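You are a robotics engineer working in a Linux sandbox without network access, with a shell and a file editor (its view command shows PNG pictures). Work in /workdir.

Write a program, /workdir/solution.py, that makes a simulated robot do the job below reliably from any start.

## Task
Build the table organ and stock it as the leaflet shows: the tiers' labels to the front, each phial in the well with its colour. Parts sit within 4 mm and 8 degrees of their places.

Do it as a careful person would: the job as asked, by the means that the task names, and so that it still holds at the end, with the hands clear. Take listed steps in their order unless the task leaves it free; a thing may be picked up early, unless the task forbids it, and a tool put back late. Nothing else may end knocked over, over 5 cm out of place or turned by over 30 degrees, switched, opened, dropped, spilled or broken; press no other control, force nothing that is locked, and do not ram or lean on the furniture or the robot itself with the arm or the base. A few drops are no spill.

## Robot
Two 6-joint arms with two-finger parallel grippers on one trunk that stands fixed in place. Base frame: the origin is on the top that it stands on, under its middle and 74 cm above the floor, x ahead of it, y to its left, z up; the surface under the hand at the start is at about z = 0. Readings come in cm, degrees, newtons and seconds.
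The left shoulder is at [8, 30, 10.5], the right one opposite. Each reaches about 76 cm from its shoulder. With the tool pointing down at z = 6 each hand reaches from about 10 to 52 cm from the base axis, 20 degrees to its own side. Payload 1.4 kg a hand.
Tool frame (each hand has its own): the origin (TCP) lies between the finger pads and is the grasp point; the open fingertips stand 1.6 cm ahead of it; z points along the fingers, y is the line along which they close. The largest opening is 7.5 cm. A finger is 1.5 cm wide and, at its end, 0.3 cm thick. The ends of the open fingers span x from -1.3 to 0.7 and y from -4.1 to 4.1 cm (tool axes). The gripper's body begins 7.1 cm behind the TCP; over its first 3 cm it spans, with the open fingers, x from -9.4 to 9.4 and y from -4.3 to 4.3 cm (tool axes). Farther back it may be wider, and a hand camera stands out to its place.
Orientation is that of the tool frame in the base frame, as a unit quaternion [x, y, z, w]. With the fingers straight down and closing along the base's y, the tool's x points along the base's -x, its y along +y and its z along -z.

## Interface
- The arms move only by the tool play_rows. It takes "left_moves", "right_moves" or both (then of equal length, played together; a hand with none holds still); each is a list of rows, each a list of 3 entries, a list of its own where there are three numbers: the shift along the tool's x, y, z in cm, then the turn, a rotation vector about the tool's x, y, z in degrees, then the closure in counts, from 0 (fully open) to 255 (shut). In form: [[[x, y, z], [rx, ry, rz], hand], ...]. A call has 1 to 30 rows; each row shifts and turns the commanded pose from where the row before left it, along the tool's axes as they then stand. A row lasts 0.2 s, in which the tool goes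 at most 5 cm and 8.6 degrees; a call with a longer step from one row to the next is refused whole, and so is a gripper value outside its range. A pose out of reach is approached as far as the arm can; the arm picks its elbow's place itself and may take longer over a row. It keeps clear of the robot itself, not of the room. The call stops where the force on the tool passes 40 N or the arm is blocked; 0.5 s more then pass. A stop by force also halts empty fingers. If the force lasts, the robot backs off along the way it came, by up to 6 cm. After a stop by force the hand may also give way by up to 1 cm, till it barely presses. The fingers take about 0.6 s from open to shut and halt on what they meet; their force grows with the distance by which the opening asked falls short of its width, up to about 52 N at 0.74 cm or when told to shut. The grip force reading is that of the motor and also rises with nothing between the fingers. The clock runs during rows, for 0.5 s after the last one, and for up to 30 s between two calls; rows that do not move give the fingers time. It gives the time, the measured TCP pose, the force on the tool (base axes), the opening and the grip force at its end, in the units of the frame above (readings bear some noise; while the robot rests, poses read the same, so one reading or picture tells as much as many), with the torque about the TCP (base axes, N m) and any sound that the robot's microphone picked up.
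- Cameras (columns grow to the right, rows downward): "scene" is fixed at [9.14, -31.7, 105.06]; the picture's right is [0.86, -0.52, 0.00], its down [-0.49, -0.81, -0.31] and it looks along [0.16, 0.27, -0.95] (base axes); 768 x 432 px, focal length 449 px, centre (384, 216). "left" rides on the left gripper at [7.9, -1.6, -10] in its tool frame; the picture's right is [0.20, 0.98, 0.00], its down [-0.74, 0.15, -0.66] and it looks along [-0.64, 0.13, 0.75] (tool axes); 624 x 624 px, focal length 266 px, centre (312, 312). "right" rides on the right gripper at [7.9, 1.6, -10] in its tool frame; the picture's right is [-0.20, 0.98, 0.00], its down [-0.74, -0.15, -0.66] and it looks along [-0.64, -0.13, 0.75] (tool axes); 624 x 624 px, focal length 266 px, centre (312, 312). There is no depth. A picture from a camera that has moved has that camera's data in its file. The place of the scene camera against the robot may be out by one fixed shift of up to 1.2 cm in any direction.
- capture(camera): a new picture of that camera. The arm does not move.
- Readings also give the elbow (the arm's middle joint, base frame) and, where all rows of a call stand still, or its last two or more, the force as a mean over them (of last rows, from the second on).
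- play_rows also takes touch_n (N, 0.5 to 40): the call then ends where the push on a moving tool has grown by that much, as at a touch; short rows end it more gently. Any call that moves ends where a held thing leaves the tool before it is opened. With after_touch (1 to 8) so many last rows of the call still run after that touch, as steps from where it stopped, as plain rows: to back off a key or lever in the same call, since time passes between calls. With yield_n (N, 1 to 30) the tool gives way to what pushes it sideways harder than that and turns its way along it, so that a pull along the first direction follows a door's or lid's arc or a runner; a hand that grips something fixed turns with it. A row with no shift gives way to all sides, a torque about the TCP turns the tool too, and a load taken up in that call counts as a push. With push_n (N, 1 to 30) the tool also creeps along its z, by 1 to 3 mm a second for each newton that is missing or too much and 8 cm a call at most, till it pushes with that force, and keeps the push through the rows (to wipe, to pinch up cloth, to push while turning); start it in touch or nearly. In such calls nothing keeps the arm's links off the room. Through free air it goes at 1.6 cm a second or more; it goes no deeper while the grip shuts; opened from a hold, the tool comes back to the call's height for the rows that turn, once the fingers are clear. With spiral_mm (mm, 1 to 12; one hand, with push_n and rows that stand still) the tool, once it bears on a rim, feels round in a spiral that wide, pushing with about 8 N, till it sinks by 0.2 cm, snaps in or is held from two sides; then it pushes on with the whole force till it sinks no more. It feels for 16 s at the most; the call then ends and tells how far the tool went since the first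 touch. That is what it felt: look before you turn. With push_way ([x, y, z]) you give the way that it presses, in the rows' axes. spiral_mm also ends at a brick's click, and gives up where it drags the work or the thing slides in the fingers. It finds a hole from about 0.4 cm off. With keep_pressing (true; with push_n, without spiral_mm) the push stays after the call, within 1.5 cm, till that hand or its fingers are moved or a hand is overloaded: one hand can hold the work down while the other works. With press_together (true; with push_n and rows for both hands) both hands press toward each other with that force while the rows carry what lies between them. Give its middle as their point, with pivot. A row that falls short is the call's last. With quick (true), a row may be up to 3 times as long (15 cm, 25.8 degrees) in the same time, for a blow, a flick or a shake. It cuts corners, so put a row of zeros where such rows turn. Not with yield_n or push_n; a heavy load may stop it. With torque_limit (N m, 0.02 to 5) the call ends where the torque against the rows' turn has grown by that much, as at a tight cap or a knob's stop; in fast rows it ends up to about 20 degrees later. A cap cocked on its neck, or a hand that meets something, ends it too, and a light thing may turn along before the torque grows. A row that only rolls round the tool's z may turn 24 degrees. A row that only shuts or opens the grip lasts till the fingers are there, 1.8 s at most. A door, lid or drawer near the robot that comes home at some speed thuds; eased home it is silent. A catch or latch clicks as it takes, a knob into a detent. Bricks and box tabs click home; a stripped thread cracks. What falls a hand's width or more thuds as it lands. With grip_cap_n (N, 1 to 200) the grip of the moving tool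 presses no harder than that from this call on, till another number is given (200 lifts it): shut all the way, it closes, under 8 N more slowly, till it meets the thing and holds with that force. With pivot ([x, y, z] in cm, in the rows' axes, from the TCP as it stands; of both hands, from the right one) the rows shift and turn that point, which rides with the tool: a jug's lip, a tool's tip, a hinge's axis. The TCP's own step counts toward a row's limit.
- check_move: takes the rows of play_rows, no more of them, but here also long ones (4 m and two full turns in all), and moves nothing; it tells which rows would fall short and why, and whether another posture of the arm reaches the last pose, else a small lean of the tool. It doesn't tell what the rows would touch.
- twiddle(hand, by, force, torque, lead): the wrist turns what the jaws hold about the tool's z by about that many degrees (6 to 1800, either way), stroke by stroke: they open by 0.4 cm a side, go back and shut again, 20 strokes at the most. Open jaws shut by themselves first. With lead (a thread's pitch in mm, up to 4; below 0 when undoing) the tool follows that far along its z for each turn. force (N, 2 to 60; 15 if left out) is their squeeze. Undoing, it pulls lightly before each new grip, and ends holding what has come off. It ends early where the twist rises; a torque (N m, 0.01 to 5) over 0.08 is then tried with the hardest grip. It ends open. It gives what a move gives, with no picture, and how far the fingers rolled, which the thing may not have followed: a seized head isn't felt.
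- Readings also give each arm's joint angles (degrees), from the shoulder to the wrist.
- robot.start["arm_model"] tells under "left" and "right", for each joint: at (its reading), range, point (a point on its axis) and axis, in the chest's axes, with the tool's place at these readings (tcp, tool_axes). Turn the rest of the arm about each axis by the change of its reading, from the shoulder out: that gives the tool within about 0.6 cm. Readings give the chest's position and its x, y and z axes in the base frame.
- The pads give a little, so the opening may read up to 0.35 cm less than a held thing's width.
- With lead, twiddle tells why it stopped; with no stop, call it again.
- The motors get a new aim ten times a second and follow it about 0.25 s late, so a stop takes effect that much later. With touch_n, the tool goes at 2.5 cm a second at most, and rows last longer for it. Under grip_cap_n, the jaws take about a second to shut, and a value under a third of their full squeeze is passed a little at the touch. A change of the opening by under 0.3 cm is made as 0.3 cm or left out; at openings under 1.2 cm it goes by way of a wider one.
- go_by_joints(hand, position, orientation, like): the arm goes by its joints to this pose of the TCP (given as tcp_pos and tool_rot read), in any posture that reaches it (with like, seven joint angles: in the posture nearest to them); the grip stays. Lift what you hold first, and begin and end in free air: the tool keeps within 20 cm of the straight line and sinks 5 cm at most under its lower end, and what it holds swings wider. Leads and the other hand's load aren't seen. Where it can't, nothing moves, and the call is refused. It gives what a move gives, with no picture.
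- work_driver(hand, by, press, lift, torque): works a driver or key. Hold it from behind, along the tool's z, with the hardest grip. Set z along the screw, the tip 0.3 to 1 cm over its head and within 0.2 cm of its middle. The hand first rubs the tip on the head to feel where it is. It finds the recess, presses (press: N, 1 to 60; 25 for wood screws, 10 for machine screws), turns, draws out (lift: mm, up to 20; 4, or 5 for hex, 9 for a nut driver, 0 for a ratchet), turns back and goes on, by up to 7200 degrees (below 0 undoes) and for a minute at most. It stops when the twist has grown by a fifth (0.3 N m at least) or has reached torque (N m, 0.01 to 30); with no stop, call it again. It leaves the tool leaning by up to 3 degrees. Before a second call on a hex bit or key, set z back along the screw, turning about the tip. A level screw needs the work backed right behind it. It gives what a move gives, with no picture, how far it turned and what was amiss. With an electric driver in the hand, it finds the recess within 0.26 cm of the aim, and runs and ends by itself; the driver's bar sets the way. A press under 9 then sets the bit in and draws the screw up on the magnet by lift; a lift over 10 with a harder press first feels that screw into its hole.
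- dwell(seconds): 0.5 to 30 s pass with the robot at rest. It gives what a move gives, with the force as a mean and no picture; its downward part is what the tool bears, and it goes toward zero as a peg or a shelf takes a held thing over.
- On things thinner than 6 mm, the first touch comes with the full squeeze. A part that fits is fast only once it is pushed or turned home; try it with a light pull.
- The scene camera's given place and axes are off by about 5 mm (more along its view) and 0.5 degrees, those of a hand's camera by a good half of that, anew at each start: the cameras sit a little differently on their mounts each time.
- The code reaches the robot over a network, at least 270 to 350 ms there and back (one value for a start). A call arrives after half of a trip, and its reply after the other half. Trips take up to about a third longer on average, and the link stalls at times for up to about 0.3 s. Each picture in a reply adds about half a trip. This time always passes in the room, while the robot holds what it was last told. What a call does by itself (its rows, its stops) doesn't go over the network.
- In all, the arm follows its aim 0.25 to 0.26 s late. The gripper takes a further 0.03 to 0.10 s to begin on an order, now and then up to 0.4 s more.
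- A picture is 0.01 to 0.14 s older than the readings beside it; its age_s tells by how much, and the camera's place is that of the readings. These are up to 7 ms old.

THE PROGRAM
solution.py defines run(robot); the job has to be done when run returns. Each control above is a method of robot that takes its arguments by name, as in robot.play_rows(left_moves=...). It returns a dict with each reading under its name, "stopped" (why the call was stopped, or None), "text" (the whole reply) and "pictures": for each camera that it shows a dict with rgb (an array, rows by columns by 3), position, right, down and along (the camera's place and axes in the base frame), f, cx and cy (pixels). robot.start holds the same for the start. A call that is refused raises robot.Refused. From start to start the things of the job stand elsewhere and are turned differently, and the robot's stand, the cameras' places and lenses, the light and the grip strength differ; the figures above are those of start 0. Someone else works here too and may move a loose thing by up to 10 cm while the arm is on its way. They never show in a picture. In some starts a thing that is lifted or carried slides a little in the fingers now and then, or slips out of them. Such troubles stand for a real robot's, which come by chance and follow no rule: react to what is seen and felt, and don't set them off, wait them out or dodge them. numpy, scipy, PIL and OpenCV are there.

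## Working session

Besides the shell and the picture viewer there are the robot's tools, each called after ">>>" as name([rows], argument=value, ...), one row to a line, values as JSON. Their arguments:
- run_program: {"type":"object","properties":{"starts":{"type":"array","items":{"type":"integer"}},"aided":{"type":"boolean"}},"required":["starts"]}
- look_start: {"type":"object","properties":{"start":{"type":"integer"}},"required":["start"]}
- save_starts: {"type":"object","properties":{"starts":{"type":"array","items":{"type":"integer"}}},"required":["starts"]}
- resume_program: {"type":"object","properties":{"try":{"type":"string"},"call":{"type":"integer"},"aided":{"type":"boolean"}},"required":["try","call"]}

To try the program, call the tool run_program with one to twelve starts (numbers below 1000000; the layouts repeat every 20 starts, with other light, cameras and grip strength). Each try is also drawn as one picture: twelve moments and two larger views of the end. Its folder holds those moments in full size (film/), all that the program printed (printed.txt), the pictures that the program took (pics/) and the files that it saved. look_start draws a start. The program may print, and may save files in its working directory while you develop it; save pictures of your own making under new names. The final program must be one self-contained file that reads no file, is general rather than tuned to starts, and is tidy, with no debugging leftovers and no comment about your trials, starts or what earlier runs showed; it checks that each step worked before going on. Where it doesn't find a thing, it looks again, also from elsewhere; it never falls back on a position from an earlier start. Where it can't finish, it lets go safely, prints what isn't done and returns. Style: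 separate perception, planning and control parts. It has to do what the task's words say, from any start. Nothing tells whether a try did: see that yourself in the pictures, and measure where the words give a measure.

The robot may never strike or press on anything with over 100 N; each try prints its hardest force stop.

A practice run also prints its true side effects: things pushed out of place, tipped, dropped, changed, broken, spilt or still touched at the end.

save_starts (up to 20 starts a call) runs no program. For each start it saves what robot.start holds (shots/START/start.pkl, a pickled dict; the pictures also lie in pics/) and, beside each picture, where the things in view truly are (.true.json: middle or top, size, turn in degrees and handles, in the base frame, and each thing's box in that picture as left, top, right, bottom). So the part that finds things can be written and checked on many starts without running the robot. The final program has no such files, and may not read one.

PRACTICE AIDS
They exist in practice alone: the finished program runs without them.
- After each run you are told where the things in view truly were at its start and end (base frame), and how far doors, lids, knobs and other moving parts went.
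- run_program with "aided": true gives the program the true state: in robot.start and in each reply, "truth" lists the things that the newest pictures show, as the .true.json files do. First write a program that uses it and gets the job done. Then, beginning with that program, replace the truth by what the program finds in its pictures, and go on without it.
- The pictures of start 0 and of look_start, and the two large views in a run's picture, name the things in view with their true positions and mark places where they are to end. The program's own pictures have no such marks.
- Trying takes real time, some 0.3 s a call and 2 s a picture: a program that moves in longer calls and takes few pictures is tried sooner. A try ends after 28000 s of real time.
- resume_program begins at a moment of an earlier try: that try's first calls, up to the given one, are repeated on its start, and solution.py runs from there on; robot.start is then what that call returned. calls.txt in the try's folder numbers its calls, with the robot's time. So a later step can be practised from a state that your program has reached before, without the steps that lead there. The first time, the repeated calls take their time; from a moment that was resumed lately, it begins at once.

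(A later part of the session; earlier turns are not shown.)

```bash
cd /workdir; cat src/d_perception.py | tail -c +29001; cat src/e_planning.py
```

```text
# ======================================================================================
# Planning
# ======================================================================================

# A part's pose, the way up from it, and how deep the part sits in its seat there.
Stand = namedtuple("Stand", "pose lift depth", defaults=[(0, 0, 3), 0])
Move = namedtuple("Move", "thing arm grip start end final")   # start and end are stands

OPEN = 7.5
FAR = 3.0           # gaps wider than this don't matter
DETOUR = 5.0        # the cost of a move as such
GOOD_PLAN = 13.0    # a plan this cheap is taken without looking further
SHUT_IN = 9.0       # a part whose best grip costs more is hard to get at


class Space:
    """The table and a list of solids (shape, pose) that a hand has to keep off."""

    def __init__(self, solids):
        self.solids = []
        for shape, pose in solids:
            corners = carry(pose, shape.corners)
            self.solids.append((shape, inverse(pose), corners.min(0) - FAR, corners.max(0) + FAR))

    def gap(self, tools, balls):
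        """The narrowest gap between the balls and the solids, for each tool pose."""
        points = carry(tools, balls[:, :3]).reshape(-1, 3)
        radii = np.tile(balls[:, 3], len(points) // len(balls))
        lows = np.ascontiguousarray(points.T - radii, np.float32)
        highs = np.ascontiguousarray(points.T + radii, np.float32)
        gaps = np.minimum(lows[Z], FAR)
        for shape, back, low, high in self.solids:
            near = np.flatnonzero((lows[Z] < high[Z]) & (lows[Y] < high[Y]) & (highs[Y] > low[Y])
                                  & (lows[X] < high[X]) & (highs[X] > low[X]))
            if len(near):
                away = shape.distance(carry(back, points[near])) - radii[near]
                gaps[near] = np.minimum(gaps[near], away)
        return gaps.reshape(tools.shape[:-2] + (len(balls),)).min(-1)


def park_pose(arm):
    return tool_pose((26, -33 * arm.sign, 22), 0, 23)


def solids_of(layout, without=None):
    return [(KIT[name], pose) for name, pose in layout.items() if name != without]


def space_for(world, arm, busy=()):
    """What the arm has to keep off at present."""
    other = arm.other
    solids = [(FIXTURES, np.eye(4)), (IDLE_HAND, other.tool())]
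    if other.load:
        solids += [(other.load.shape, other.load.pose), *((BUSY_HAND, tool) for tool in (other.tool(), *busy))]
    return Space(solids_of(world.layout()) + solids)


def space_in(layout, arm, name):
    """What the arm would have to keep off in this layout to move that part, with the other arm parked."""
    return Space(solids_of(layout, name) + [(FIXTURES, np.eye(4)), (IDLE_HAND, park_pose(arm.other))])


def across_sides(layout, x, z):
    """A pose midway between the same point of both sides, with its y axis through both."""
    right, left = (carry(layout[name], np.array([[x, 0, z]]))[0] for name in SIDE_NAMES)
    across = unit(left - right)
    forward = unit(np.cross(across, layout["plinth"][:3, Z]))
    return frame(np.c_[forward, across, np.cross(forward, across)], (left + right) / 2)


def seat_of(layout, name):
    """Where a part belongs, from the poses of the parts that carry it."""
    if name in SIDE_NAMES:
        channel = shift(CHANNEL_X, CHANNEL_Y * (2 * SIDE_NAMES.index(name) - 1), PLINTH_TOP)
        return Stand(layout["plinth"] @ channel, (0, 0, 3), CHANNEL_TOP - PLINTH_TOP)
    if name in ROWS:
        step = 2 - list(ROWS).index(name)
        return Stand(across_sides(layout, PIN_XS[step], STEPS[step][1]), (-1.2, 0, 3), PIN_HEIGHT)
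    if name in WELLS:
        tier, y = WELLS[name]
        return Stand(layout[tier] @ shift(0, y, WELL_FLOOR), (0, 0, 2.8), TIER_TOP - WELL_FLOOR)
    if name == "crest":
        return Stand(across_sides(layout, FORK_X, FORK_BOTTOM), (0, 0, 3.3), POST_TOP - FORK_BOTTOM)
    return Stand(layout["plinth"] @ shift(RING_X, 0, PLINTH_TOP), (0, 0, 2.4), RING_TOP - PLINTH_TOP)


def is_seated(layout, name, cm, degrees):
    """Whether a part is that near to its seat."""
    if not all(each in layout for each in (name, *CARRIERS[name])):
        return False
    shape, pose = KIT[name], layout[name]
    seat = nearest_twin(shape, seat_of(layout, name).pose, pose)
    return (length(carry(pose, shape.keys) - carry(seat, shape.keys)).max() < cm
            and np.degrees(length(twist_between(seat, pose)[3:])) < degrees)


def nearest_twin(shape, pose, near):
    """Of the poses that look the same as this one, the one that is turned most like near."""
    if shape.round:
        axes = pose[:3, :3].T @ near[:3, :3]
        return pose @ turn(Z, np.degrees(np.arctan2(axes[1, 0] - axes[0, 1], axes[0, 0] + axes[1, 1])))
    twins = pose @ shape.twins
    return twins[length(twist_between(twins, near)[:, 3:]).argmin()]


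def strain(arm, joints):
    """Cost of a posture: a stretched arm, a wrist bent far sideways, a joint near its end."""
    return ((np.maximum(60 - joints[..., 2], 0) / 15) ** 2 + ((joints[..., 4] - 90) / 35) ** 2
            + (np.maximum(10 - arm.linkage.margin(joints), 0) / 8) ** 2)


def arm_gap(arm, space, joints, tools, balls):
    """The narrowest gap of the hand's balls and of the forearm."""
    links = arm.linkage.links(joints)[0]
    along = np.linspace(0, 1, 5)[:, None]
    forearm = links[..., 1:2, :] * (1 - along) + links[..., 2:3, :] * along
    places = (shift(*arm.linkage.foot) @ turn(Z, arm.sign * joints[..., :1])
              @ shift(forearm[..., 0], 0, forearm[..., 1]))
    return np.minimum(space.gap(tools, balls), space.gap(places, np.array([[0, 0, 0, 4.0]])).min(-1))


def grip_costs(arm, space, shape, stand, grips):
    """For each grip of a part at this stand: its cost, and the twin pose that is best for it."""
    poses = stand.pose @ shape.twins
    tools = poses[:, None] @ np.array([grip.pose for grip in grips])
    aways = np.array([grip.away for grip in grips], float)
    openings = np.array([grip.opening for grip in grips])
    costs = np.full(tools.shape[:2], np.inf)
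    likely = (tools[..., Z, Z] < 0.1) & (tools[..., Z, 3] - 11 * tools[..., Z, Z] > 8)
    likely &= arm.linkage.margin(arm.linkage.backward(tools)) > -8
    for opening in set(openings):
        twin, grip = np.nonzero(likely & (openings == opening))
        if not len(twin):
            continue
        at, away = tools[twin, grip], aways[grip].T
        stops = np.stack([at, at @ shift(*away / 2), at @ shift(*away), shift(*stand.lift) @ at], 1)
        joints = arm.joints_for(stops, 1)
        fit = arm.linkage.margin(joints).min(1) > 1
        if not fit.any():
            continue
        balls = hand_balls(opening, arm.sign)
        own = Space([(shape, stand.pose)]).gap(at[fit], balls[balls[:, Z] < -1])
        gap = np.minimum(arm_gap(arm, space, joints[fit], stops[fit], balls).min(1), 2 * own)
        cost = strain(arm, joints[fit]).max(1) + (np.maximum(1.3 - gap, 0) / 0.5) ** 2
        costs[twin[fit], grip[fit]] = np.where(gap > 0.15, cost, np.inf)
    return costs.min(0) + [grip.cost / 2 for grip in grips], poses[costs.argmin(0)]


def ease_of_grip(world, layout, name):
    """The cost of the best grip on a part in this layout."""
    shape = KIT[name]
    return min(grip_costs(arm, space_in(layout, arm, name), shape, Stand(layout[name]), shape.grips)[0].min()
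               for arm in world.arms)


def free_stands(layout, thing, apart):
    """Clear places where a part can be set down: its racks, then others in random order."""
    shape, board = thing.shape, layout["board"]
    loose = Space([solid for solid in solids_of(layout, thing.name) if solid[0] is not BOARD])
    low, high = BOARD.boxes[0, :, :2]
    stands = []
    for rest in shape.rests:
        if rest is not shape.rests[0] and rest[Z, :3] @ thing.pose[Z, :3] < 0.7 and not (
                shape.round and thing.pose[Z, Z] < 0.7):
            continue
        outline = carry(rest, shape.points[::len(shape.points) // 40]) * [1, 1, 0]
        x, y = RANDOM.uniform(low - (4, 12), high + (0, 12), (int(300 * shape.radius ** 2), 2)).T
        places = shift(x, y) @ turn(Z, 15 * RANDOM.integers(24, size=len(x)))
        rim = carry(places, outline)[..., :2]
        on_board = ((rim > low + 0.3) & (rim < high - 0.3)).all((1, 2))
        beside = ((rim < low - 1) | (rim > high + 1)).all(1).any(1) & (rim > low - (6, 16)).all((1, 2))
        beside &= (rim < high + (0, 16)).all((1, 2))
        places = board @ (shift(z=-BOARD_TOP * beside) @ places)[on_board | beside]
        balls = np.c_[outline + [0, 0, 1.12], np.zeros(len(outline))]
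        clear = Space(solids_of(layout, thing.name)).gap(places, balls) > 1.1
        clear &= loose.gap(shift(z=2) @ places, balls) > apart
        stands += [Stand(place @ rest) for place in places[clear]]
    racks = [board @ rack for rack in shape.racks]
    return ([Stand(rack) for rack in racks if loose.gap(rack, shape.hull) > 0.9]
            + [stands[i] for i in RANDOM.permutation(len(stands))])


def plan_move(world, thing, later=None, whim=0.0):
    """The next move that brings a part toward its seat, or None.

    Where no good grip serves both ends, the way leads over free places. With a later layout, the
    move only sets the part aside, where it can be taken on from then. Whim varies the choice of grip.
    """
    shape, name, now = thing.shape, thing.name, world.layout()
    layouts = [now, later] if later else [now]
    spaces = [[space_in(layout, arm, name) for arm in world.arms] for layout in layouts]
    whims = RANDOM.uniform(0, whim, (2, len(shape.grips)))
    goal = seat_of(layouts[-1], name)
    start = Stand(thing.pose)
    if length(goal.pose[:3, 3] - thing.pose[:3, 3]) < goal.depth + 1:
        start = goal._replace(pose=thing.pose)
    stands, costs, poses, spare, batch = [], [], [], None, [start, goal]
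    while True:
        for stand in batch:
            found = [[grip_costs(arm, space, shape, stand, shape.grips) for arm, space in zip(world.arms, pair)]
                     for pair in spaces]
            stands.append(stand)
            costs.append([[cost for cost, _ in pair] for pair in found])
            poses.append([pose for _, pose in found[0]])
        first, then = np.array(costs)[:, 0] + whims, np.array(costs)[:, -1]
        if not (np.isfinite(first[0]).any() and np.isfinite(then[1]).any()):
            return None
        legs = (then[:, None] + then[None]).min((2, 3)) + DETOUR
        to_goal = np.where(np.arange(len(stands)) == 1, 0, np.inf)
        for _ in range(3):
            to_goal = np.minimum(to_goal, (legs + to_goal).min(1))
        totals = (first[0] + first).min((1, 2)) + DETOUR + to_goal
        totals[:2 if later else 1] = np.inf
        if totals.min() <= GOOD_PLAN + whim + 0.15 * (len(stands) - 2) or len(stands) > 250:
            break
        spare = free_stands(now, thing, 2.8 if later else 1.1) if spare is None else spare
        if not spare:
            break
        batch, spare = spare[:30], spare[30:]
    end = totals.argmin()
    if not np.isfinite(totals[end]):
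        return None
    arm, grip = np.unravel_index((first[0] + first[end]).argmin(), first[0].shape)
    return Move(thing, world.arms[arm], shape.grips[grip], start._replace(pose=poses[0][arm][grip]),
                stands[end]._replace(pose=poses[end][arm][grip]), end == 1)


def plan_step(world, names, whim):
    """The next move toward seating the first of these parts, or None.

    A later part that would be shut in by then, or one that is in the way now, is set aside first.
    """
    now = world.layout()
    later, laters = dict(now), {}
    for name in names:
        laters[name] = dict(later)
        later[name] = seat_of(later, name).pose
    for name in names[1:]:
        if length(now[name][:2, 3] - now["plinth"][:2, 3]) < 24:
            cost = ease_of_grip(world, laters[name], name)
            if cost > SHUT_IN and ease_of_grip(world, now, name) < cost - 3:
                move = plan_move(world, world[name], laters[name])
                if move:
                    return move
    move = plan_move(world, world[names[0]], whim=whim)
    for name in sorted(names[1:], key=lambda name: length(now[name][:3, 3] - now[names[0]][:3, 3]))[:4]:
        rest = {other: pose for other, pose in now.items() if other != name}
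        if not move and ease_of_grip(world, now, names[0]) == np.inf > ease_of_grip(world, rest, names[0]):
            move = plan_move(world, world[name], laters[name])
    return move


def can_deliver(world, move):
    """Whether the hand reaches the end of its move, and is clear there, with the part as it is held now."""
    thing, arm = move.thing, move.arm
    tool = move.end.pose @ inverse(thing.local)
    joints = arm.joints_for(tool)
    balls = hand_balls(move.grip.opening, arm.sign)
    gap = arm_gap(arm, space_in(world.layout(), arm, thing.name), joints, tool, balls[balls[:, Z] < -1])
    return arm.linkage.margin(joints) > -1 and gap > 0


def plan_set_down(world, move):
    """Moves that would take the held part of a failed move out of the hand, best first.

    If it can't be set down level as it is held now, the hand goes where it would have gone with a true grip.
    """
    thing, arm, shape, layout = move.thing, move.arm, move.thing.shape, world.layout()
    space = space_in(layout, arm, thing.name)
    stands = [move.start._replace(depth=0), *free_stands(layout, thing, 1.1)[:150]]
    options = []
    for grip, extra in ((move.grip._replace(pose=inverse(thing.local)), 0), (move.grip, 50)):
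        for stand in stands + [move.end] * (not extra):
            (cost,), (pose,) = grip_costs(arm, space, shape, stand, [grip])
            if cost < np.inf:
                held = pose @ grip.pose @ thing.local
                too_low = carry(pose, shape.corners)[:, Z].min() - carry(held, shape.corners)[:, Z].min()
                end = stand._replace(pose=shift(z=max(too_low, 0)) @ held)
                cost += extra + 5 * (stand is not stands[0]) + 30 * (stand is move.end)
                options.append((cost, move._replace(end=end, final=move.final and stand is move.end)))
    return [option for _, option in sorted(options, key=lambda option: option[0])]


def plan_path(arm, space, goal, balls):
    """Joint angles along a smooth, clear path to the goal angles, or None."""
    start = arm.joints
    t = np.linspace(0, 1, 26)[:, None]
    blend = np.hstack([(1 - t) ** 3, 3 * t * (1 - t) ** 2, 3 * t * t * (1 - t), t ** 3])
    end_gaps = space.gap(arm.tool(np.array([start, goal])), balls)
    ends = inverse(arm.linkage.forward(np.array([start, goal]))) @ arm.tool(np.array([start, goal]))
    offsets = nudge(ends[0], t * twist_between(*ends))
    least_margin = min(arm.linkage.margin(start), arm.linkage.margin(goal), 0)

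    def judge(bends):
        knots = np.stack([0 * bends[:, 0] + start, bends[:, 0], bends[:, 1], 0 * bends[:, 0] + goal], 1)
        paths = blend @ knots
        tools = arm.linkage.forward(paths) @ offsets
        steps = length(np.diff(tools[..., :3, 3], axis=1)) + 0.15 * length(np.diff(paths, axis=1))
        gone = np.c_[np.zeros(len(paths)), np.cumsum(steps, 1)]
        needed = np.minimum(end_gaps[0] + 0.15 * gone, end_gaps[1] + 0.15 * (gone[:, -1:] - gone))
        lack = np.maximum(np.minimum(needed, 2.5) - arm_gap(arm, space, paths, tools, balls), 0)
        beyond = np.maximum(least_margin - arm.linkage.margin(paths), 0)
        cost = gone[:, -1] + 60 * (lack ** 2).sum(1) + 60 * lack.max(1) + 20 * beyond.sum(1)
        slack = np.clip(0.6 * needed, 0.15, 1.3)
        return paths, cost, (lack < slack).all(1) & (beyond.max(1) < 1), lack.max(1)

    mean = np.array([start + (goal - start) / 3, start + 2 * (goal - start) / 3])
    paths, cost, clear, lack = judge(mean[None])
    if clear[0] and lack[0] < 0.15:
        return paths[0]
    best = (cost[0], paths[0]) if clear[0] else (np.inf, None)
    scale = np.tile([6.0, 14, 14, 14, 8, 10], (2, 1))
    mean = mean + [0, -8, -6, 0, 0, 0]
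    for attempt in range(14):
        bends = mean + scale * RANDOM.normal(size=(40, 2, 6))
        bends[0] = mean
        paths, cost, clear, lack = judge(bends)
        for i in np.flatnonzero(clear):
            best = min(best, (cost[i], paths[i]), key=lambda path: path[0])
        if (clear & (lack < 0.25)).any() and attempt >= 1 or best[1] is not None and attempt >= 5:
            break
        elite = bends[np.argsort(cost)[:7]]
        mean, scale = elite.mean(0), 0.5 * scale + 0.55 * elite.std(0)
    return best[1]


def plan_view(world, arms, points, floor, normals=None, busy=()):
    """The arm and its clear tool pose, above the floor, that show the points best; or None.

    With normals, the points lie on faces, which are to be seen squarely. Busy are poses
    that the other hand is going to take.
    """
    best = (0, None)
    for arm in arms:
        count, balls = 800, hand_balls(max(arm.width, 4), arm.sign)
        aims = points[RANDOM.integers(len(points), size=count)]
        distance = RANDOM.uniform(18, 36, count)
        sight = arm.mount[:3, 3] + distance[:, None] * (arm.mount[:3, :3] @ unit(np.array([0, -0.35, 1])))
        tools = tool_pose(aims.T, RANDOM.uniform(-110, 110, count), RANDOM.uniform(0, 60, count))
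        tools = tools @ shift(*-sight.T)
        joints = arm.joints_for(tools, 1)
        costs = strain(arm, joints) + length(joints - arm.joints) / 80
        lowest = (carry(tools, balls[:, :3])[..., Z] - balls[:, 3]).min(1)
        fit = np.flatnonzero((arm.linkage.margin(joints) > 4) & (lowest > floor) & (costs < 7))
        if len(fit):
            space = space_for(world, arm, busy) if arm.other.load else space_in(world.layout(), arm, None)
            fit = fit[arm_gap(arm, space, joints[fit], tools[fit], balls) > 0.95 * FAR][:40]
        view = View(arm)
        if not arm.other.load:
            view.other_hand = park_pose(arm.other)
        for i in fit:
            view.camera = tools[i] @ arm.mount
            rays = view.camera[:3, 3] - points
            worth = world.visible(view, points) / np.maximum(length(rays), 25)
            if normals is not None:
                worth *= np.clip((unit(rays) * normals).sum(1), 0, 0.6)
            best = max(best, (worth.sum() / (1 + costs[i] / 8), (arm, tools[i])), key=lambda option: option[0])
    return best[1]
```

```bash
cd /workdir; cat src/f_control.py
```

```text
# ======================================================================================
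# Control
# ======================================================================================

class Trouble(Exception):
    """A step didn't work out; the job looks again and tries anew."""


class Driver:
    """Moves the arms and takes the pictures."""

    def __init__(self, robot, world):
        self.robot, self.world = robot, world
        self.closure = {arm: 0 for arm in world.arms}
        self.aimed = {arm: arm.reading for arm in world.arms}   # what the commands would give in free air
        self.held_width = {}
        self.last_picture = None

    def send(self, arm, rows, **options):
        try:
            reply = self.robot.play_rows(**{arm.name + "_moves": rows}, **options)
        except self.robot.Refused as refusal:
            raise Trouble(f"a move was refused: {refusal}") from None
        for each in self.world.arms:
            each.read(reply)
        record(reply, arm, rows, options)  #DEV
        return reply["stopped"]

    def play(self, arm, readings, **options):
        """Leads the tool through these poses, given as they would read. Returns whether it touched."""
        poses = np.concatenate([arm.reading[None], readings])
        steps = twist_between(np.eye(4), inverse(poses[:-1]) @ poses[1:])
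        rows = [[step[:3].tolist(), np.degrees(step[3:]).tolist(), self.closure[arm]] for step in steps]
        stopped = None
        while rows and not stopped:
            stopped, rows = self.send(arm, rows[:30], **options), rows[30:]
        self.aimed[arm] = arm.reading if stopped else self.aimed[arm] @ inverse(poses[0]) @ poses[-1]
        if arm.load and stopped and "left the tool" in stopped:
            self.send(arm, [[[0, 0, 0], [0, 0, 0], self.closure[arm]]] * 4)
        for each in self.world.arms:
            if each.load and each.width < 0.5 * self.held_width[each]:
                name = each.load.name
                self.world.lose(each.load)
                raise Trouble(f"the {name} slipped out of the hand")
        if stopped and "touch_n" not in options:
            raise Trouble(stopped)
        return bool(stopped)

    def open_to(self, arm, opening):
        """Sets the opening that the fingers take with the next move."""
        self.closure[arm] = round(255 * (1 - opening / OPEN))

    def work_fingers(self, arm, opening, squeeze=200):
        self.open_to(arm, opening)
        self.send(arm, [[[0, 0, 0], [0, 0, 0], self.closure[arm]]] * 2, grip_cap_n=squeeze)
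        self.held_width[arm] = arm.width

    def glide(self, arm, tool, step=1.0, **options):
        """Goes straight to a true tool pose, by so many cm a row; a push that is on adds to it."""
        return self.play(arm, straight(arm.reading, arm.reading_for(tool), step), **options)

    def lead(self, arm, tools, step, **options):
        """Leads the command through these true tool poses, whether or not the hand follows; no push is left over."""
        stops = [self.aimed[arm], *arm.reading_for(np.array(tools))]
        path = np.concatenate([straight(start, end, step) for start, end in zip(stops, stops[1:])])
        return self.play(arm, arm.reading @ inverse(stops[0]) @ path, **options)

    def feel(self, arm, tool, step=0.1, within=0.08):
        """Creeps toward a true tool pose, with a few light pushes where something is in the way.

        Returns how far it has remained short.
        """
        way, pushed = unit(twist_between(arm.tool(), tool)[:3]), 0
        for _ in range(3):
            touched = self.glide(arm, tool, step, touch_n=8)
            short = twist_between(arm.tool(), tool)[:3] @ way
            pushed = short if touched else pushed + short
            if not touched and short < within:
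                break
            log("    push", touched, twist_between(arm.tool(), tool)[:3], arm.force)  #DEV
            if not touched and pushed > 0.6:
                break
        return short

    def balls_of(self, arm):
        """Balls that stand for the hand and its load."""
        balls = hand_balls(max(arm.width, OPEN * (1 - self.closure[arm] / 255)), arm.sign)
        if arm.load:
            hull = arm.load.shape.hull
            balls = np.vstack([balls, np.c_[carry(arm.load.local, hull[:, :3]), hull[:, 3]]])
        return balls

    def roomiest(self, arm, tools, gap):
        """The first of these tool poses that is in easy reach and has this gap all round, or None."""
        joints = arm.joints_for(tools)
        gaps = arm_gap(arm, space_for(self.world, arm), joints, tools, self.balls_of(arm))
        return next(iter(tools[(arm.linkage.margin(joints) > 3) & (gaps > gap)]), None)

    def travel(self, arm, tool):
        """Goes to a true tool pose along a clear path."""
        goal = arm.joints_for(tool)
        if arm.linkage.margin(goal) < -4:
            raise Trouble("a pose is out of reach")
        for _ in range(3):
            path = plan_path(arm, space_for(self.world, arm), goal, self.balls_of(arm))
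            if path is not None:
                break
        else:
            raise Trouble("there is no clear path")
        tools = arm.linkage.forward(path)
        steps = twist_between(tools[:-1], tools[1:])
        effort = np.maximum(length(steps[:, :3]) / 4.0, np.degrees(length(steps[:, 3:])) / 7.0)
        effort = np.r_[0, np.cumsum(effort + 1e-6)]
        time = np.linspace(0, 1, int(1.6 * effort[-1]) + 4)[1:]
        gone = effort[-1] * (3 * time ** 2 - 2 * time ** 3)
        self.play(arm, arm.linkage.forward(np.transpose([np.interp(gone, effort, angles) for angles in path.T])))
        self.aimed[arm] = arm.reading

    def park(self, arm):
        if length(twist_between(arm.tool(), park_pose(arm)) / spread(3, 10)) > 1:
            self.travel(arm, park_pose(arm))

    def settle(self, arm, tool, keys=np.zeros((1, 3)), within=0.06, tries=4):
        """Corrects till the key points (tool frame) are where this tool pose puts them.

        Returns False if something holds the hand off.
        """
        before = np.inf
        for _ in range(tries):
            now = arm.tool()
            miss, twist = carry(tool, keys) - carry(now, keys), twist_between(now, tool)
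            if length(miss * [1, 1, 0.4]).max() < within and np.degrees(length(twist[3:])) < 1:
                break
            if length(twist[:3]) > max(0.35, 0.7 * before):
                log("    held off", twist[:3], arm.force)  #DEV
                return False
            before = length(twist[:3])
            self.glide(arm, nudge(now, 0.8 * twist))
        return True

    def look(self, arm):
        """Takes a picture and lets the world learn from it."""
        picture = Picture(self.robot.capture(camera=arm.name)["pictures"][arm.name]["rgb"], arm)
        before = arm.camera()  #DEV
        if self.world["plinth"].local is None:
            anchor(self.world, picture)
        else:
            self.world.observe(picture)
        if self.world["board"].local is not None:
            picture.over_board = inverse(self.world["board"].pose) @ picture.camera
            self.last_picture = picture
        record_look(self, picture, before)  #DEV
        return picture


class Scout:
    """Looks round the table for the things, and for those that have gone from their places."""

    # Tool point, heading and tilt for the right arm; the left one takes their mirror images.
    OVERVIEWS = (((28, -14, 23), 20, 22), ((29, -7, 23), 45, 28), ((25, -24, 21), 0, 19), ((30, -36, 23), 0, 22))
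    ROUNDS = 14

    def __init__(self, driver):
        self.driver, self.world = driver, driver.world
        self.album = []         # the pictures taken since a thing was last moved
        self.surveyed = False

    def look(self, arm):
        picture = self.driver.look(arm)
        if picture.matched:
            self.album = self.album[-7:] + [picture]

    def search(self, tumbled, rating=FOUND):
        for picture in self.album:
            picture.camera, picture.explained = self.world["board"].pose @ picture.over_board, {}
        for thing in self.world.missing():
            locate(self.world, thing, self.album, tumbled or thing.fell_at is not None, rating)

    def survey(self, start):
        """Looks over the whole table, with one arm after the other."""
        driver, world = self.driver, self.world
        for arm in world.arms:
            if arm.tool()[Z, 3] < 18:
                world.sight_fingers(Picture(start["pictures"][arm.name]["rgb"], arm))
                driver.glide(arm, tool_pose((36, -30 * arm.sign, 22), 0, 20), 2.5)
        for arm, rating in zip(world.arms[::-1], (FOUND + 0.2, FOUND)):
            driver.park(arm.other)
            for (x, y, z), heading, tilt in self.OVERVIEWS:
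                driver.travel(arm, tool_pose((x, y * arm.sign, z), heading * arm.sign, tilt))
                self.look(arm)
            driver.park(arm)
            if self.album:
                self.search(False, rating)
        if len(self.album) < 5:
            raise Trouble("the plinth isn't to be seen")
        self.surveyed = True

    def view(self, points, floor, normals=None):
        found = plan_view(self.world, self.world.arms, points, floor, normals)
        if found:
            arm, tool = found
            self.driver.park(arm.other)
            self.driver.open_to(arm, OPEN)
            self.driver.travel(arm, tool)
            self.look(arm)

    def sweep(self, thing, radius):
        """Looks where the thing may be and where the album shows least."""
        grid = np.stack(np.meshgrid(np.arange(12.0, 62, 2), np.arange(-64.0, 65, 2), 3.5), -1).reshape(-1, 3)
        grid = grid[in_work_area(grid)]
        centre = thing.pose[:3, 3] if thing.missed else thing.fell_at
        if centre is None:
            centre, radius = carry(self.world["board"].pose, BOARD.middle[None])[0], radius + 30
        weights = np.exp(-2 * (length(grid - centre * [1, 1, 0]) / radius) ** 4)
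        for picture in self.album:
            weights[self.world.visible(picture, grid) & (length(grid - picture.camera[:3, 3]) < 40)] *= 0.3
        tallest = max(each.shape.corners[:, Z].max() for each in self.world.missing() if each.shape is not LEAFLET
                      or each is thing)
        self.view(grid[RANDOM.choice(len(grid), 150, p=weights / weights.sum())], np.clip(tallest + 3.5, 11, 18.5))

    def find_missing(self):
        """Looks, and looks again from elsewhere, till every thing is known."""
        for turn_number in range(self.ROUNDS):
            missing = self.world.missing()
            if not missing:
                return
            log("MISSING", [thing.name for thing in missing])  #DEV
            self.sweep(missing[turn_number % len(missing)], 11 + 2 * turn_number)
            if len(self.album) > 1:
                self.search(turn_number % 3 == 2)
        if self.world.missing():
            raise Trouble(f"the {self.world.missing()[0].name} isn't to be found")

    def read_label(self, tier):
        """Looks at the tier's long faces till it is clear which has the label."""
        for _ in range(4):
            if tier.label_votes:
                return
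            faces = [carry(tier.pose, label_line(face, 0.5)[::3]) for face in (-1, 1)]
            normals = np.repeat([-tier.pose[:3, X], tier.pose[:3, X]], len(faces[0]), 0)
            self.view(np.vstack(faces), 8, normals)
        if not tier.label_votes:
            raise Trouble(f"the label of the {tier.name} isn't to be seen")


class Pickup:
    """Takes a part up for a move."""

    def __init__(self, driver, move):
        self.driver, self.world, self.move = driver, driver.world, move
        self.thing, self.arm, self.grip = move.thing, move.arm, move.grip

    def aim(self, share):
        """The tool's pose when it has this share of its last stretch still to go."""
        return self.thing.pose @ self.grip.pose @ shift(*share * np.array(self.grip.away))

    def look(self):
        self.driver.look(self.arm)
        if self.world.missing():
            raise Trouble(f"the {self.world.missing()[0].name} isn't where it was")
        if length(twist_between(self.thing.pose, self.move.start.pose) / spread(1.5, 15)) > 1:
            raise Trouble(f"the {self.thing.name} doesn't lie as it seemed to")

    def close_in(self):
        driver, arm = self.driver, self.arm
        driver.glide(arm, self.aim(0.55), 0.6, touch_n=8)
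        self.look()
        if not (driver.settle(arm, self.aim(0.5), within=0.1) and driver.feel(arm, self.aim(0), 0.4, 0.25) < 0.45
                and driver.settle(arm, self.aim(0), within=0.08)):
            raise Trouble(f"something keeps the hand from the {self.thing.name}")
        self.look()
        log("  before grip", twist_between(arm.tool(), self.aim(0))[:3])  #DEV
        driver.work_fingers(arm, 0, self.thing.shape.squeeze)
        log("  width", arm.width, self.grip.width)  #DEV
        if abs(arm.width - self.grip.width) > 0.4:
            driver.work_fingers(arm, self.grip.opening)
            self.thing.missed = True
            raise Trouble(f"the fingers didn't get the {self.thing.name} right")

    def run(self):
        driver, arm, thing, start = self.driver, self.arm, self.thing, self.move.start
        thing.local = nearest_twin(thing.shape, thing.pose, start.pose)
        driver.park(arm.other)
        driver.open_to(arm, self.grip.opening)
        outlook = driver.roomiest(arm, shift(z=[6, 4, 6, 4]) @ self.aim(1) @ shift(z=[-3, -3, 0, 0]), 1.5)
        if outlook is not None:
            driver.travel(arm, outlook)
            self.look()
        driver.travel(arm, self.aim(1))
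        self.look()
        retreat = arm.tool()
        try:
            self.close_in()
        except Trouble:
            driver.lead(arm, [retreat], 0.4)
            raise
        self.world.attach(thing, arm, inverse(self.grip.pose))
        gripped, lifted = thing.local, shift(*start.lift) @ arm.tool()
        driver.glide(arm, shift(z=min(start.depth + 1.5, start.lift[Z])) @ arm.tool(), 0.4)
        driver.glide(arm, lifted, 0.6)
        self.world.loosen(thing, spread((0.05, 0.02, 0.05), (0.3, 1, 0.3)))
        driver.look(arm)
        miss = twist_between(inverse(self.grip.pose), thing.local)  #DEV
        log("  in hand", miss[:3], np.degrees(miss[3:]), arm.width)  #DEV
        if length(twist_between(inverse(gripped), inverse(thing.local)) / spread(0.9, 12)) > 1:
            raise Trouble(f"the {thing.name} has slid in the fingers")


class Delivery:
    """Brings the held part to the end of its move, feels it into place and lets it go."""

    # Where to try, in turn; and how a touch may shift the part in the grip.
    PECKS = ((0, 0, 0), (0, 0, 0), (0.13, 0, -0.05), (-0.13, 0, 0.05), (0, 0.13, 0), (0, -0.13, 0))
    TOUCHED = spread((0.05, 0.02, 0.05), (0.3, 2, 0.3))

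    def __init__(self, driver, move):
        self.driver, self.world, self.move = driver, driver.world, move
        self.thing, self.arm, self.shape, self.depth = move.thing, move.arm, move.thing.shape, move.end.depth
        self.eyes = [move.arm]

    def seat(self):
        pose = seat_of(self.world.layout(), self.thing.name).pose if self.move.final else self.move.end.pose
        return nearest_twin(self.shape, pose, self.move.end.pose)

    def aim(self, offset):
        """The tool's pose that brings the part this far off its seat."""
        return offset @ self.seat() @ inverse(self.thing.local)

    def over_rim(self, pose, aside):
        upright = nearest_twin(self.shape, self.seat(), np.eye(4))
        return self.aim(shift(*aside) @ shift(z=self.depth) @ upright @ pose @ inverse(upright))

    def heights(self):
        return (carry(self.thing.pose, self.shape.keys) - carry(self.seat(), self.shape.keys))[:, Z]

    def report(self, text):  #DEV
        miss = carry(self.thing.pose, self.shape.keys) - carry(self.seat(), self.shape.keys)  #DEV
        log(" ", text, miss.ravel(), np.degrees(twist_between(self.aim(np.eye(4)), self.arm.tool())[3:]), self.arm.force)  #DEV

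    def look(self):
        """Returns whether the part was seen where it is believed to be."""
        return any([self.thing in self.driver.look(arm).matched for arm in self.eyes])

    def look_after_touch(self, hard):
        """A touch may have shifted the part in the grip, its carriers in their seats, and the whole organ."""
        world = self.world
        world.loosen(self.thing, self.TOUCHED)
        if self.move.final:
            organ = [world["plinth"], *(thing for thing in world.known() if thing.seated)]
            world.jolt(organ, spread((1, 1, 0), (0, 0, 4)) * (0.15 if hard else 0.02))
            for name in CARRIERS[self.thing.name]:
                world.loosen(world[name], spread((0.02, 0.02, 0), (0.05 + 0.3 * self.shape.delicate, 0.05, 0.05)))
        self.look()

    def check(self):
        """Looks whether the part and its seat are as they should be, with the other camera if need be."""
        world, thing = self.world, self.thing
        held = thing.local
        if not self.look() or length(twist_between(inverse(held), inverse(thing.local)) / spread(0.6, 6)) > 1:
            self.call_observer()
            world.loosen(thing, SLID)
            self.look()
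        if self.move.final and any(world[name].missed for name in CARRIERS[thing.name]):
            raise Trouble(f"the seat of the {thing.name} isn't where it was")
        if not can_deliver(world, self.move._replace(end=self.move.end._replace(pose=self.seat()))):
            raise Trouble(f"the {thing.name} can't be put in as it is held now")

    def call_observer(self):
        """Brings the other hand's camera up to watch."""
        points = carry(self.thing.pose, self.shape.points[::8])
        found = len(self.eyes) == 1 and plan_view(self.world, [self.arm.other], points, 10, busy=[self.aim(shift())])
        if found:
            self.driver.open_to(self.arm.other, OPEN)
            self.driver.travel(*found)
            self.eyes.insert(0, self.arm.other)

    def line_up(self, tool):
        """Returns whether the part could be brought to where this tool pose puts it."""
        lined_up = self.driver.settle(self.arm, tool, carry(self.thing.local, self.shape.keys), 0.06, 5)
        self.driver.aimed[self.arm] = self.arm.reading
        return lined_up

    def enter(self, way, aside):
        """One try to get the part past the rim of its seat. Returns whether it is."""
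        driver, arm = self.driver, self.arm
        tools = self.over_rim(way, aside)
        if not self.line_up(tools[0]):
            return False
        self.report(f"hover {aside}")  #DEV
        if not self.depth:
            return True
        if self.shape.delicate:
            free = not driver.lead(arm, tools[1:], 0.12, touch_n=10)
        else:
            free = all(driver.feel(arm, tool) < 0.45 for tool in tools[1:])
        self.report("entry")  #DEV
        self.look_after_touch(not free)
        self.report("entered")  #DEV
        return self.heights().max() < self.depth - 0.2

    def lower(self):
        """Takes the part down the rest of the way. Returns whether it is down."""
        ledge, aside = self.shape.ledge * bool(self.depth), np.zeros(2)
        for _ in range(3 if ledge else 1):
            if ledge:
                over_ledge = self.aim(shift(*aside, ledge + 0.35))
                self.driver.lead(self.arm, [over_ledge], 0.15)
                self.line_up(over_ledge)
                self.report("ledge")  #DEV
            free = self.driver.feel(self.arm, self.aim(shift(*aside, -0.05))) < 0.45
            self.look_after_touch(not free)
            self.report("down")  #DEV
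            heights = self.heights()
            if heights.max() < np.clip(self.depth / 2, 0.35, 0.6):
                return True
            ends = carry(self.seat(), self.shape.keys)[:, :2]
            aside = aside + 0.1 * unit(ends[heights.argmin()] - ends[heights.argmax()])
        return False

    def draw_out(self, seated):
        """Draws the part straight up till it is clear of the rim, with the tool as it would be in the seat."""
        above, rise = (self.arm.tool() - seated)[Z, 3], max(self.depth + 0.7 - self.heights().min(), 0.4)
        self.driver.lead(self.arm, shift(z=above + np.array([0.3, rise])) @ seated, 0.3)

    def run(self):
        driver, arm, thing, move = self.driver, self.arm, self.thing, self.move
        way = self.shape.way_in if self.depth else shift(z=[0.35])
        driver.travel(arm, self.aim(shift(*move.end.lift)))
        self.world.loosen(thing, spread((0.03, 0.01, 0.03), (0.2, 0.5, 0.2)))
        self.check()
        loops = globals().get('DEV_LOOP', 0) * (self.depth > 0)  #DEV
        if loops: self.PECKS = ((0, 0, 0),) * loops + self.PECKS  #DEV
        for attempt, aside in enumerate(self.PECKS):
            if loops and 'DEV_WAYS' in globals(): way = DEV_WAYS[attempt % len(DEV_WAYS)]; log("VARIANT", attempt % len(DEV_WAYS))  #DEV
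            if loops and attempt == loops: raise SystemExit  #DEV
            driver.glide(arm, shift(z=0.3) @ self.over_rim(way[0], aside), 0.5)
            if attempt or self.shape.delicate and self.depth:
                self.call_observer()
            self.check()
            seated = self.aim(shift())
            if attempt < loops: log("RESULT", self.enter(way, aside) and self.lower()); self.draw_out(seated); self.check(); continue  #DEV
            if self.enter(way, aside) and self.lower():
                break
            self.draw_out(seated)
            self.check()
        else:
            raise Trouble(f"the {thing.name} doesn't go in")
        self.world.detach(thing, spread((0.12, 0.12, 0.06), 1.2))
        driver.work_fingers(arm, move.grip.opening)
        driver.glide(arm, arm.tool() @ shift(*move.grip.away), 0.6)
        self.look()
        if move.final:  #DEV
            miss = twist_between(self.seat(), thing.pose)  #DEV
            log("  placed", miss[:3], np.degrees(miss[3:]))  #DEV
        if loops: raise SystemExit  #DEV
```

```bash
cd /workdir; cat src/g_job.py; cat ed.py; cat mock.py
```

```text
# ======================================================================================
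# The job
# ======================================================================================

class Job:
    """Seats the parts in the leaflet's order; after any trouble it looks again and plans anew."""

    MOST_TROUBLES = 12      # for one part
    MOST_MOVES = 90

    def __init__(self, robot):
        self.robot, self.world = robot, World(robot.start)
        self.driver = Driver(robot, self.world)
        self.scout = Scout(self.driver)
        self.troubles = dict.fromkeys(STEPS_OF_JOB, 0)
        self.trouble_run = 0    # troubles since the last move that worked
        self.move = None
        self.inspected = False

    def to_do(self):
        """The parts that aren't seen to sit in their seats."""
        layout = self.world.layout()
        for name in STEPS_OF_JOB:
            thing = self.world[name]
            laden = any(is_seated(layout, other, 3, 25) for other in CARRIERS if name in CARRIERS[other])
            thing.seated = is_seated(layout, name, *((1.2, 12) if laden else (0.5, 8) if thing.seated else (0.4, 6)))
            thing.seated &= all(self.world[carrier].seated for carrier in CARRIERS[name] if carrier != "plinth")
        return [name for name in STEPS_OF_JOB if not self.world[name].seated]

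    def free_hands(self):
        """Sets down what a failed move has left in a hand."""
        if self.move and self.move.arm.load:
            self.driver.park(self.move.arm.other)
            options = plan_set_down(self.world, self.move)
            if not options:
                raise Trouble(f"there is no place to set the {self.move.thing.name} down")
            log("SET DOWN", len(options), options[0].end.pose[:3, 3])  #DEV
            Delivery(self.driver, options[RANDOM.integers(min(len(options), 1 + self.trouble_run // 2))]).run()

    def get_clear(self):
        """Lifts a hand that has lost its load away from where that fell."""
        if self.move and self.move.thing.fell_at is not None and self.driver.closure[self.move.arm] == 255:
            arm = self.move.arm
            self.driver.work_fingers(arm, self.move.grip.opening)
            higher = self.driver.roomiest(arm, shift(z=[9, 7, 5, 3]) @ arm.tool() @ shift(z=-2), 0.5)
            if higher is not None:
                self.driver.travel(arm, higher)

    def inspect(self):
        """Looks the finished organ over from the front."""
        self.driver.park(self.world.arms[0])
        points = np.vstack([carry(self.world[name].pose, KIT[name].points[::60]) for name in STEPS_OF_JOB])
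        self.scout.view(points, 12)
        self.inspected = True

    def advance(self):
        """Does the next thing that has to be done. Returns False when nothing is left."""
        if not self.scout.surveyed:
            self.scout.survey(self.robot.start)
        self.free_hands()
        self.get_clear()
        self.scout.find_missing()
        self.world.sort_phials()
        names = self.to_do()
        dev_save(self)  #DEV
        if not names:
            if self.inspected:
                return False
            self.inspect()
            return True
        if set(SIDE_NAMES) <= set(names):
            sides = [self.world[name] for name in SIDE_NAMES]
            across = [(inverse(self.world["plinth"].pose) @ side.pose)[Y, 3] for side in sides]
            self.world.rename(sides, SIDE_NAMES[::-1] if across[0] > across[1] else SIDE_NAMES)
        if names[0] in ROWS:
            self.scout.read_label(self.world[names[0]])
        self.move = move = plan_step(self.world, names, 1.5 * self.troubles[names[0]])
        if not move:
            raise Trouble(f"there is no way to move the {names[0]}")
        log("MOVE", move.thing.name, move.arm.name, move.grip.width, "final" if move.final else move.end.pose[:3, 3], "tilt", round(np.degrees(np.arccos(-move.grip.pose[2, 2]))), f"t={DEV['t']:.0f}")  #DEV
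        self.scout.album, self.inspected = [], False
        Pickup(self.driver, move).run()
        Delivery(self.driver, move).run()
        return True

    def work(self):
        for _ in range(self.MOST_MOVES):
            try:
                if not self.advance():
                    return
                self.trouble_run = 0
            except Trouble as trouble:
                log("TROUBLE", trouble)  #DEV
                self.trouble_run += 1
                name = next((name for name in STEPS_OF_JOB if not self.world[name].seated), STEPS_OF_JOB[-1])
                self.troubles[name] += 1
                if self.troubles[name] > self.MOST_TROUBLES:
                    raise
            last = self.driver.last_picture
            if not self.scout.album and last and last.matched and all(t.fell_at is None for t in self.world.missing()):
                self.scout.album = [last]
        raise Trouble("it takes too many moves")

    def withdraw(self):
        """Lets go of what is held, on a free place if at all possible, and takes both hands away."""
        for step in (self.free_hands, *(partial(self.driver.park, arm) for arm in self.world.arms * 2)):
            with suppress(Trouble):
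                step()


def run(robot):
    job = Job(robot)
    job.scout.surveyed = dev_load(job)  #DEV
    try:
        job.work()
    except Trouble as trouble:
        print("Stopped:", trouble)
    job.withdraw()
    layout = job.world.layout()
    undone = [name for name in STEPS_OF_JOB if job.world[name].missed or not is_seated(layout, name, 0.5, 8)]
    print("Not done: " + ", ".join(undone) if undone else "The organ is built and stocked.")
def sub(p,a,b,n=1):
    s=open(p).read();assert s.count(a)>=1,(p,a);open(p,'w').write(s.replace(a,b) if n==0 else s.replace(a,b,n))
def between(p,a,b,new):
    s=open(p).read();i=s.index(a);j=s.index(b,i);open(p,'w').write(s[:i]+new+s[j:])
A,M,K,W,P,S,L,C,J=('src/'+n+'.py' for n in 'a_geometry b_models z_kit c_world d_perception d_search e_planning f_control g_job'.split())
# mock.py [drop=p] starts... : kinematic mock, belief = truth
import pickle,json,sys,time,os
src=open('dev_solution.py').read();os.makedirs('/tmp/mk',exist_ok=True)
exec(src)
OPT=dict(a.split('=') for a in sys.argv[1:] if '=' in a);DROP=float(OPT.get('drop',0));VERB=int(OPT.get('v',0))
OUT=[]
def log(*a):
    s=' '.join(map(str,a))
    if VERB>1 or s.split()[0] in('MOVE','TROUBLE','SET','MISSING','DROP','HIT'): OUT.append(s)
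record=record_look=dev_save=lambda *a:0
def truth(s):
    T={}
    for c in ['scene','left','right']:
        for t in json.load(open(f'/workdir/shots/{s}/pics/000_{c}.true.json'))['things']: T[(t['name'],tuple(t['centre']))]=t
    o={}
    for t in sorted(T.values(),key=lambda t:t['centre'][1]):
        k=[k for k in('plinth','side','crest','tier','phial','pot') if k in t['name']]
        if not k: continue
        k=k[0];n=t['name'].split()[0]+' '+k if k in('tier','phial') else k
        if k=='side': n='left side' if 'right side' in o else 'right side'
        o[n]=shift(*t['centre'][:2],0 if t['tilt']>60 else t['foot_top_z'][0])@turn(Z,t['yaw']+90)@KIT[n].rests[1 if t['tilt']>60 else 0]
        if t['tilt']>60: o[n]=shift(*(np.array(t['centre'])-carry(o[n],KIT[n].middle[None])[0])*[1,1,0])@o[n]
    P=shift(*(o['right side'][:3,3]-[1,14.5,0]))
    o['plinth']=o['board']=P;o['leaflet']=shift(P[0,3]+18.5,P[1,3]-1)@LEAFLET.rests[0]
    nominal={**{n:P@shift(x,y) for n,x,y in(('head tier',1,-20.5),('heart tier',1,-28.3),('base tier',1,-36.1))}}
    for n in KIT:
        if n not in o:
            sp=Space(solids_of(o));c=[P@shift(x,y) for x in(-8.5,-2.3,3.9) for y in(25,31,37)];o[n]=max(c,key=lambda T:sp.gap(shift(z=2)@T,np.zeros((1,4))));print('not in truth',n,o[n][:3,3])
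    return o
class Pic: pass
class Robot:
    class Refused(Exception): pass
    def __init__(s,n):
        s.start=pickle.load(open(f'/workdir/shots/{n}/start.pkl','rb'));s.state={k:v for k,v in s.start.items() if k!='pictures'};s.t=0;s.n=0;s.mingap=9
    def play_rows(s,left_moves=None,right_moves=None,**o):
        name='left' if left_moves else 'right';rows=left_moves or right_moves;w=JOB.world;arm=w.arms[name=='right'];s.n+=1
        T=arm.reading.copy();Ts=[]
        assert 1<=len(rows)<=30
        for d,r,g in rows:
            if length(np.array(d))>5 or length(np.array(r))>8.6: raise s.Refused(f'step {d} {r}')
            T=T@nudge(np.eye(4),np.r_[d,np.radians(r)]);Ts.append(T)
        s.t+=0.2*len(rows)+.9;DEV['t']=s.t;st=s.state
        J=arm.linkage.backward(np.array(Ts));tools=arm.tool(J)
        if arm.linkage.margin(J).min()<-5: log('HIT range',arm.linkage.margin(J).min())
        st[name+'_tcp_pos']=T[:3,3];st[name+'_tool_rot']=Rotation.from_matrix(T[:3,:3]).as_quat()
        st[name+'_gripper_width']=7.5*(1-g/255) if g<255 else (JOB.move.grip.width if arm.load or 'grip_cap_n' in o else 0)
        lay=w.layout();tg=JOB.move.thing.name if JOB.move else None
        gap=arm_gap(arm,Space(solids_of(lay,tg)+[(FIXTURES,np.eye(4)),(IDLE_HAND,arm.other.tool())]),J,tools,hand_balls(st[name+'_gripper_width'],arm.sign)).min()
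        s.mingap=min(s.mingap,gap)
        if gap<.1:
            gs={n:arm_gap(arm,Space([x]),J,tools,hand_balls(st[name+'_gripper_width'],arm.sign)).min() for n,x in [*((n,(KIT[n],p)) for n,p in lay.items() if n!=tg),('fix',(FIXTURES,np.eye(4))),('other',(IDLE_HAND,arm.other.tool()))]}
            log('HIT hand',name,round(gap,2),min(gs,key=gs.get),len(rows),tools[-1][:3,3])
        if arm.load and len(rows)>8 and 'touch_n' not in o and RANDOM.random()<DROP:
            th=arm.load;st[name+'_gripper_width']=0;c=carry(tools[RANDOM.integers(len(tools))]@th.local,th.shape.middle[None])[0]
            for k in range(3000):
                rest=th.shape.rests[RANDOM.integers(len(th.shape.rests))];p=turn(Z,RANDOM.uniform(0,360))@rest
                p=shift(*(c+RANDOM.normal(size=3)*(2+k/100)-carry(p,th.shape.middle[None])[0])[:2],RANDOM.choice([0,1.2,2.79]))@p
                sp=Space(solids_of(lay));g0=sp.gap(p,th.shape.hull)
                if -.05<g0<.1 and sp.gap(shift(z=.6)@p,th.shape.hull)>.4 and sp.gap(p@shift(*th.shape.middle)@np.linalg.inv(p)@np.eye(4)*0+shift(*carry(p,th.shape.middle[None])[0][:2],carry(p,th.shape.corners)[:,2].min()),np.zeros((1,4)))<.05: break
            TRUTH[th.name]=p;log('DROP',th.name,carry(p,th.shape.middle[None])[0],p[2,:3])
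        return dict(st,t=s.t,stopped=None)
def look(self,arm):
    p=View(arm);w=self.world
    if w['plinth'].local is None:
        for n in('plinth','board'): w.put(w[n],TRUTH[n],STANDING)
    p.matched={t:.7 for t in w.known()};p.over_board=inverse(w['board'].pose)@p.camera;self.last_picture=p;self.robot.n+=1
    for t in w.known():
        if t.shape is TIER and t.label_votes==0 and RANDOM.random()<.5: t.label_votes=1
    return p
Driver.look=look
def locate(w,t,pics,tumbled,rating):
    w.put(t,TRUTH[t.name],STANDING)
    if t.shape is PHIAL: t.cap_misses=[[float(n!=t.name) for n in WELLS]]
World.sight_fingers=lambda *a:0
_init=Job.__init__
def init(s,r):
    global JOB;JOB=s;_init(s,r)
Job.__init__=init
for s in [int(a) for a in sys.argv[1:] if '=' not in a]:
    TRUTH=truth(s);OUT.clear();t0=time.time();r=Robot(s);RANDOM=np.random.default_rng(s+int(OPT.get('seed',0)))
    print('==',s,end=' ');run(r)
    print(f'  cpu {time.time()-t0:.0f}s sim {r.t:.0f}s calls {r.n} gap {r.mingap:.2f}')
    for l in OUT:
        if VERB or not(l.startswith('MOVE') and 'final' in l): print('   ',l)
    sys.stdout.flush()
```

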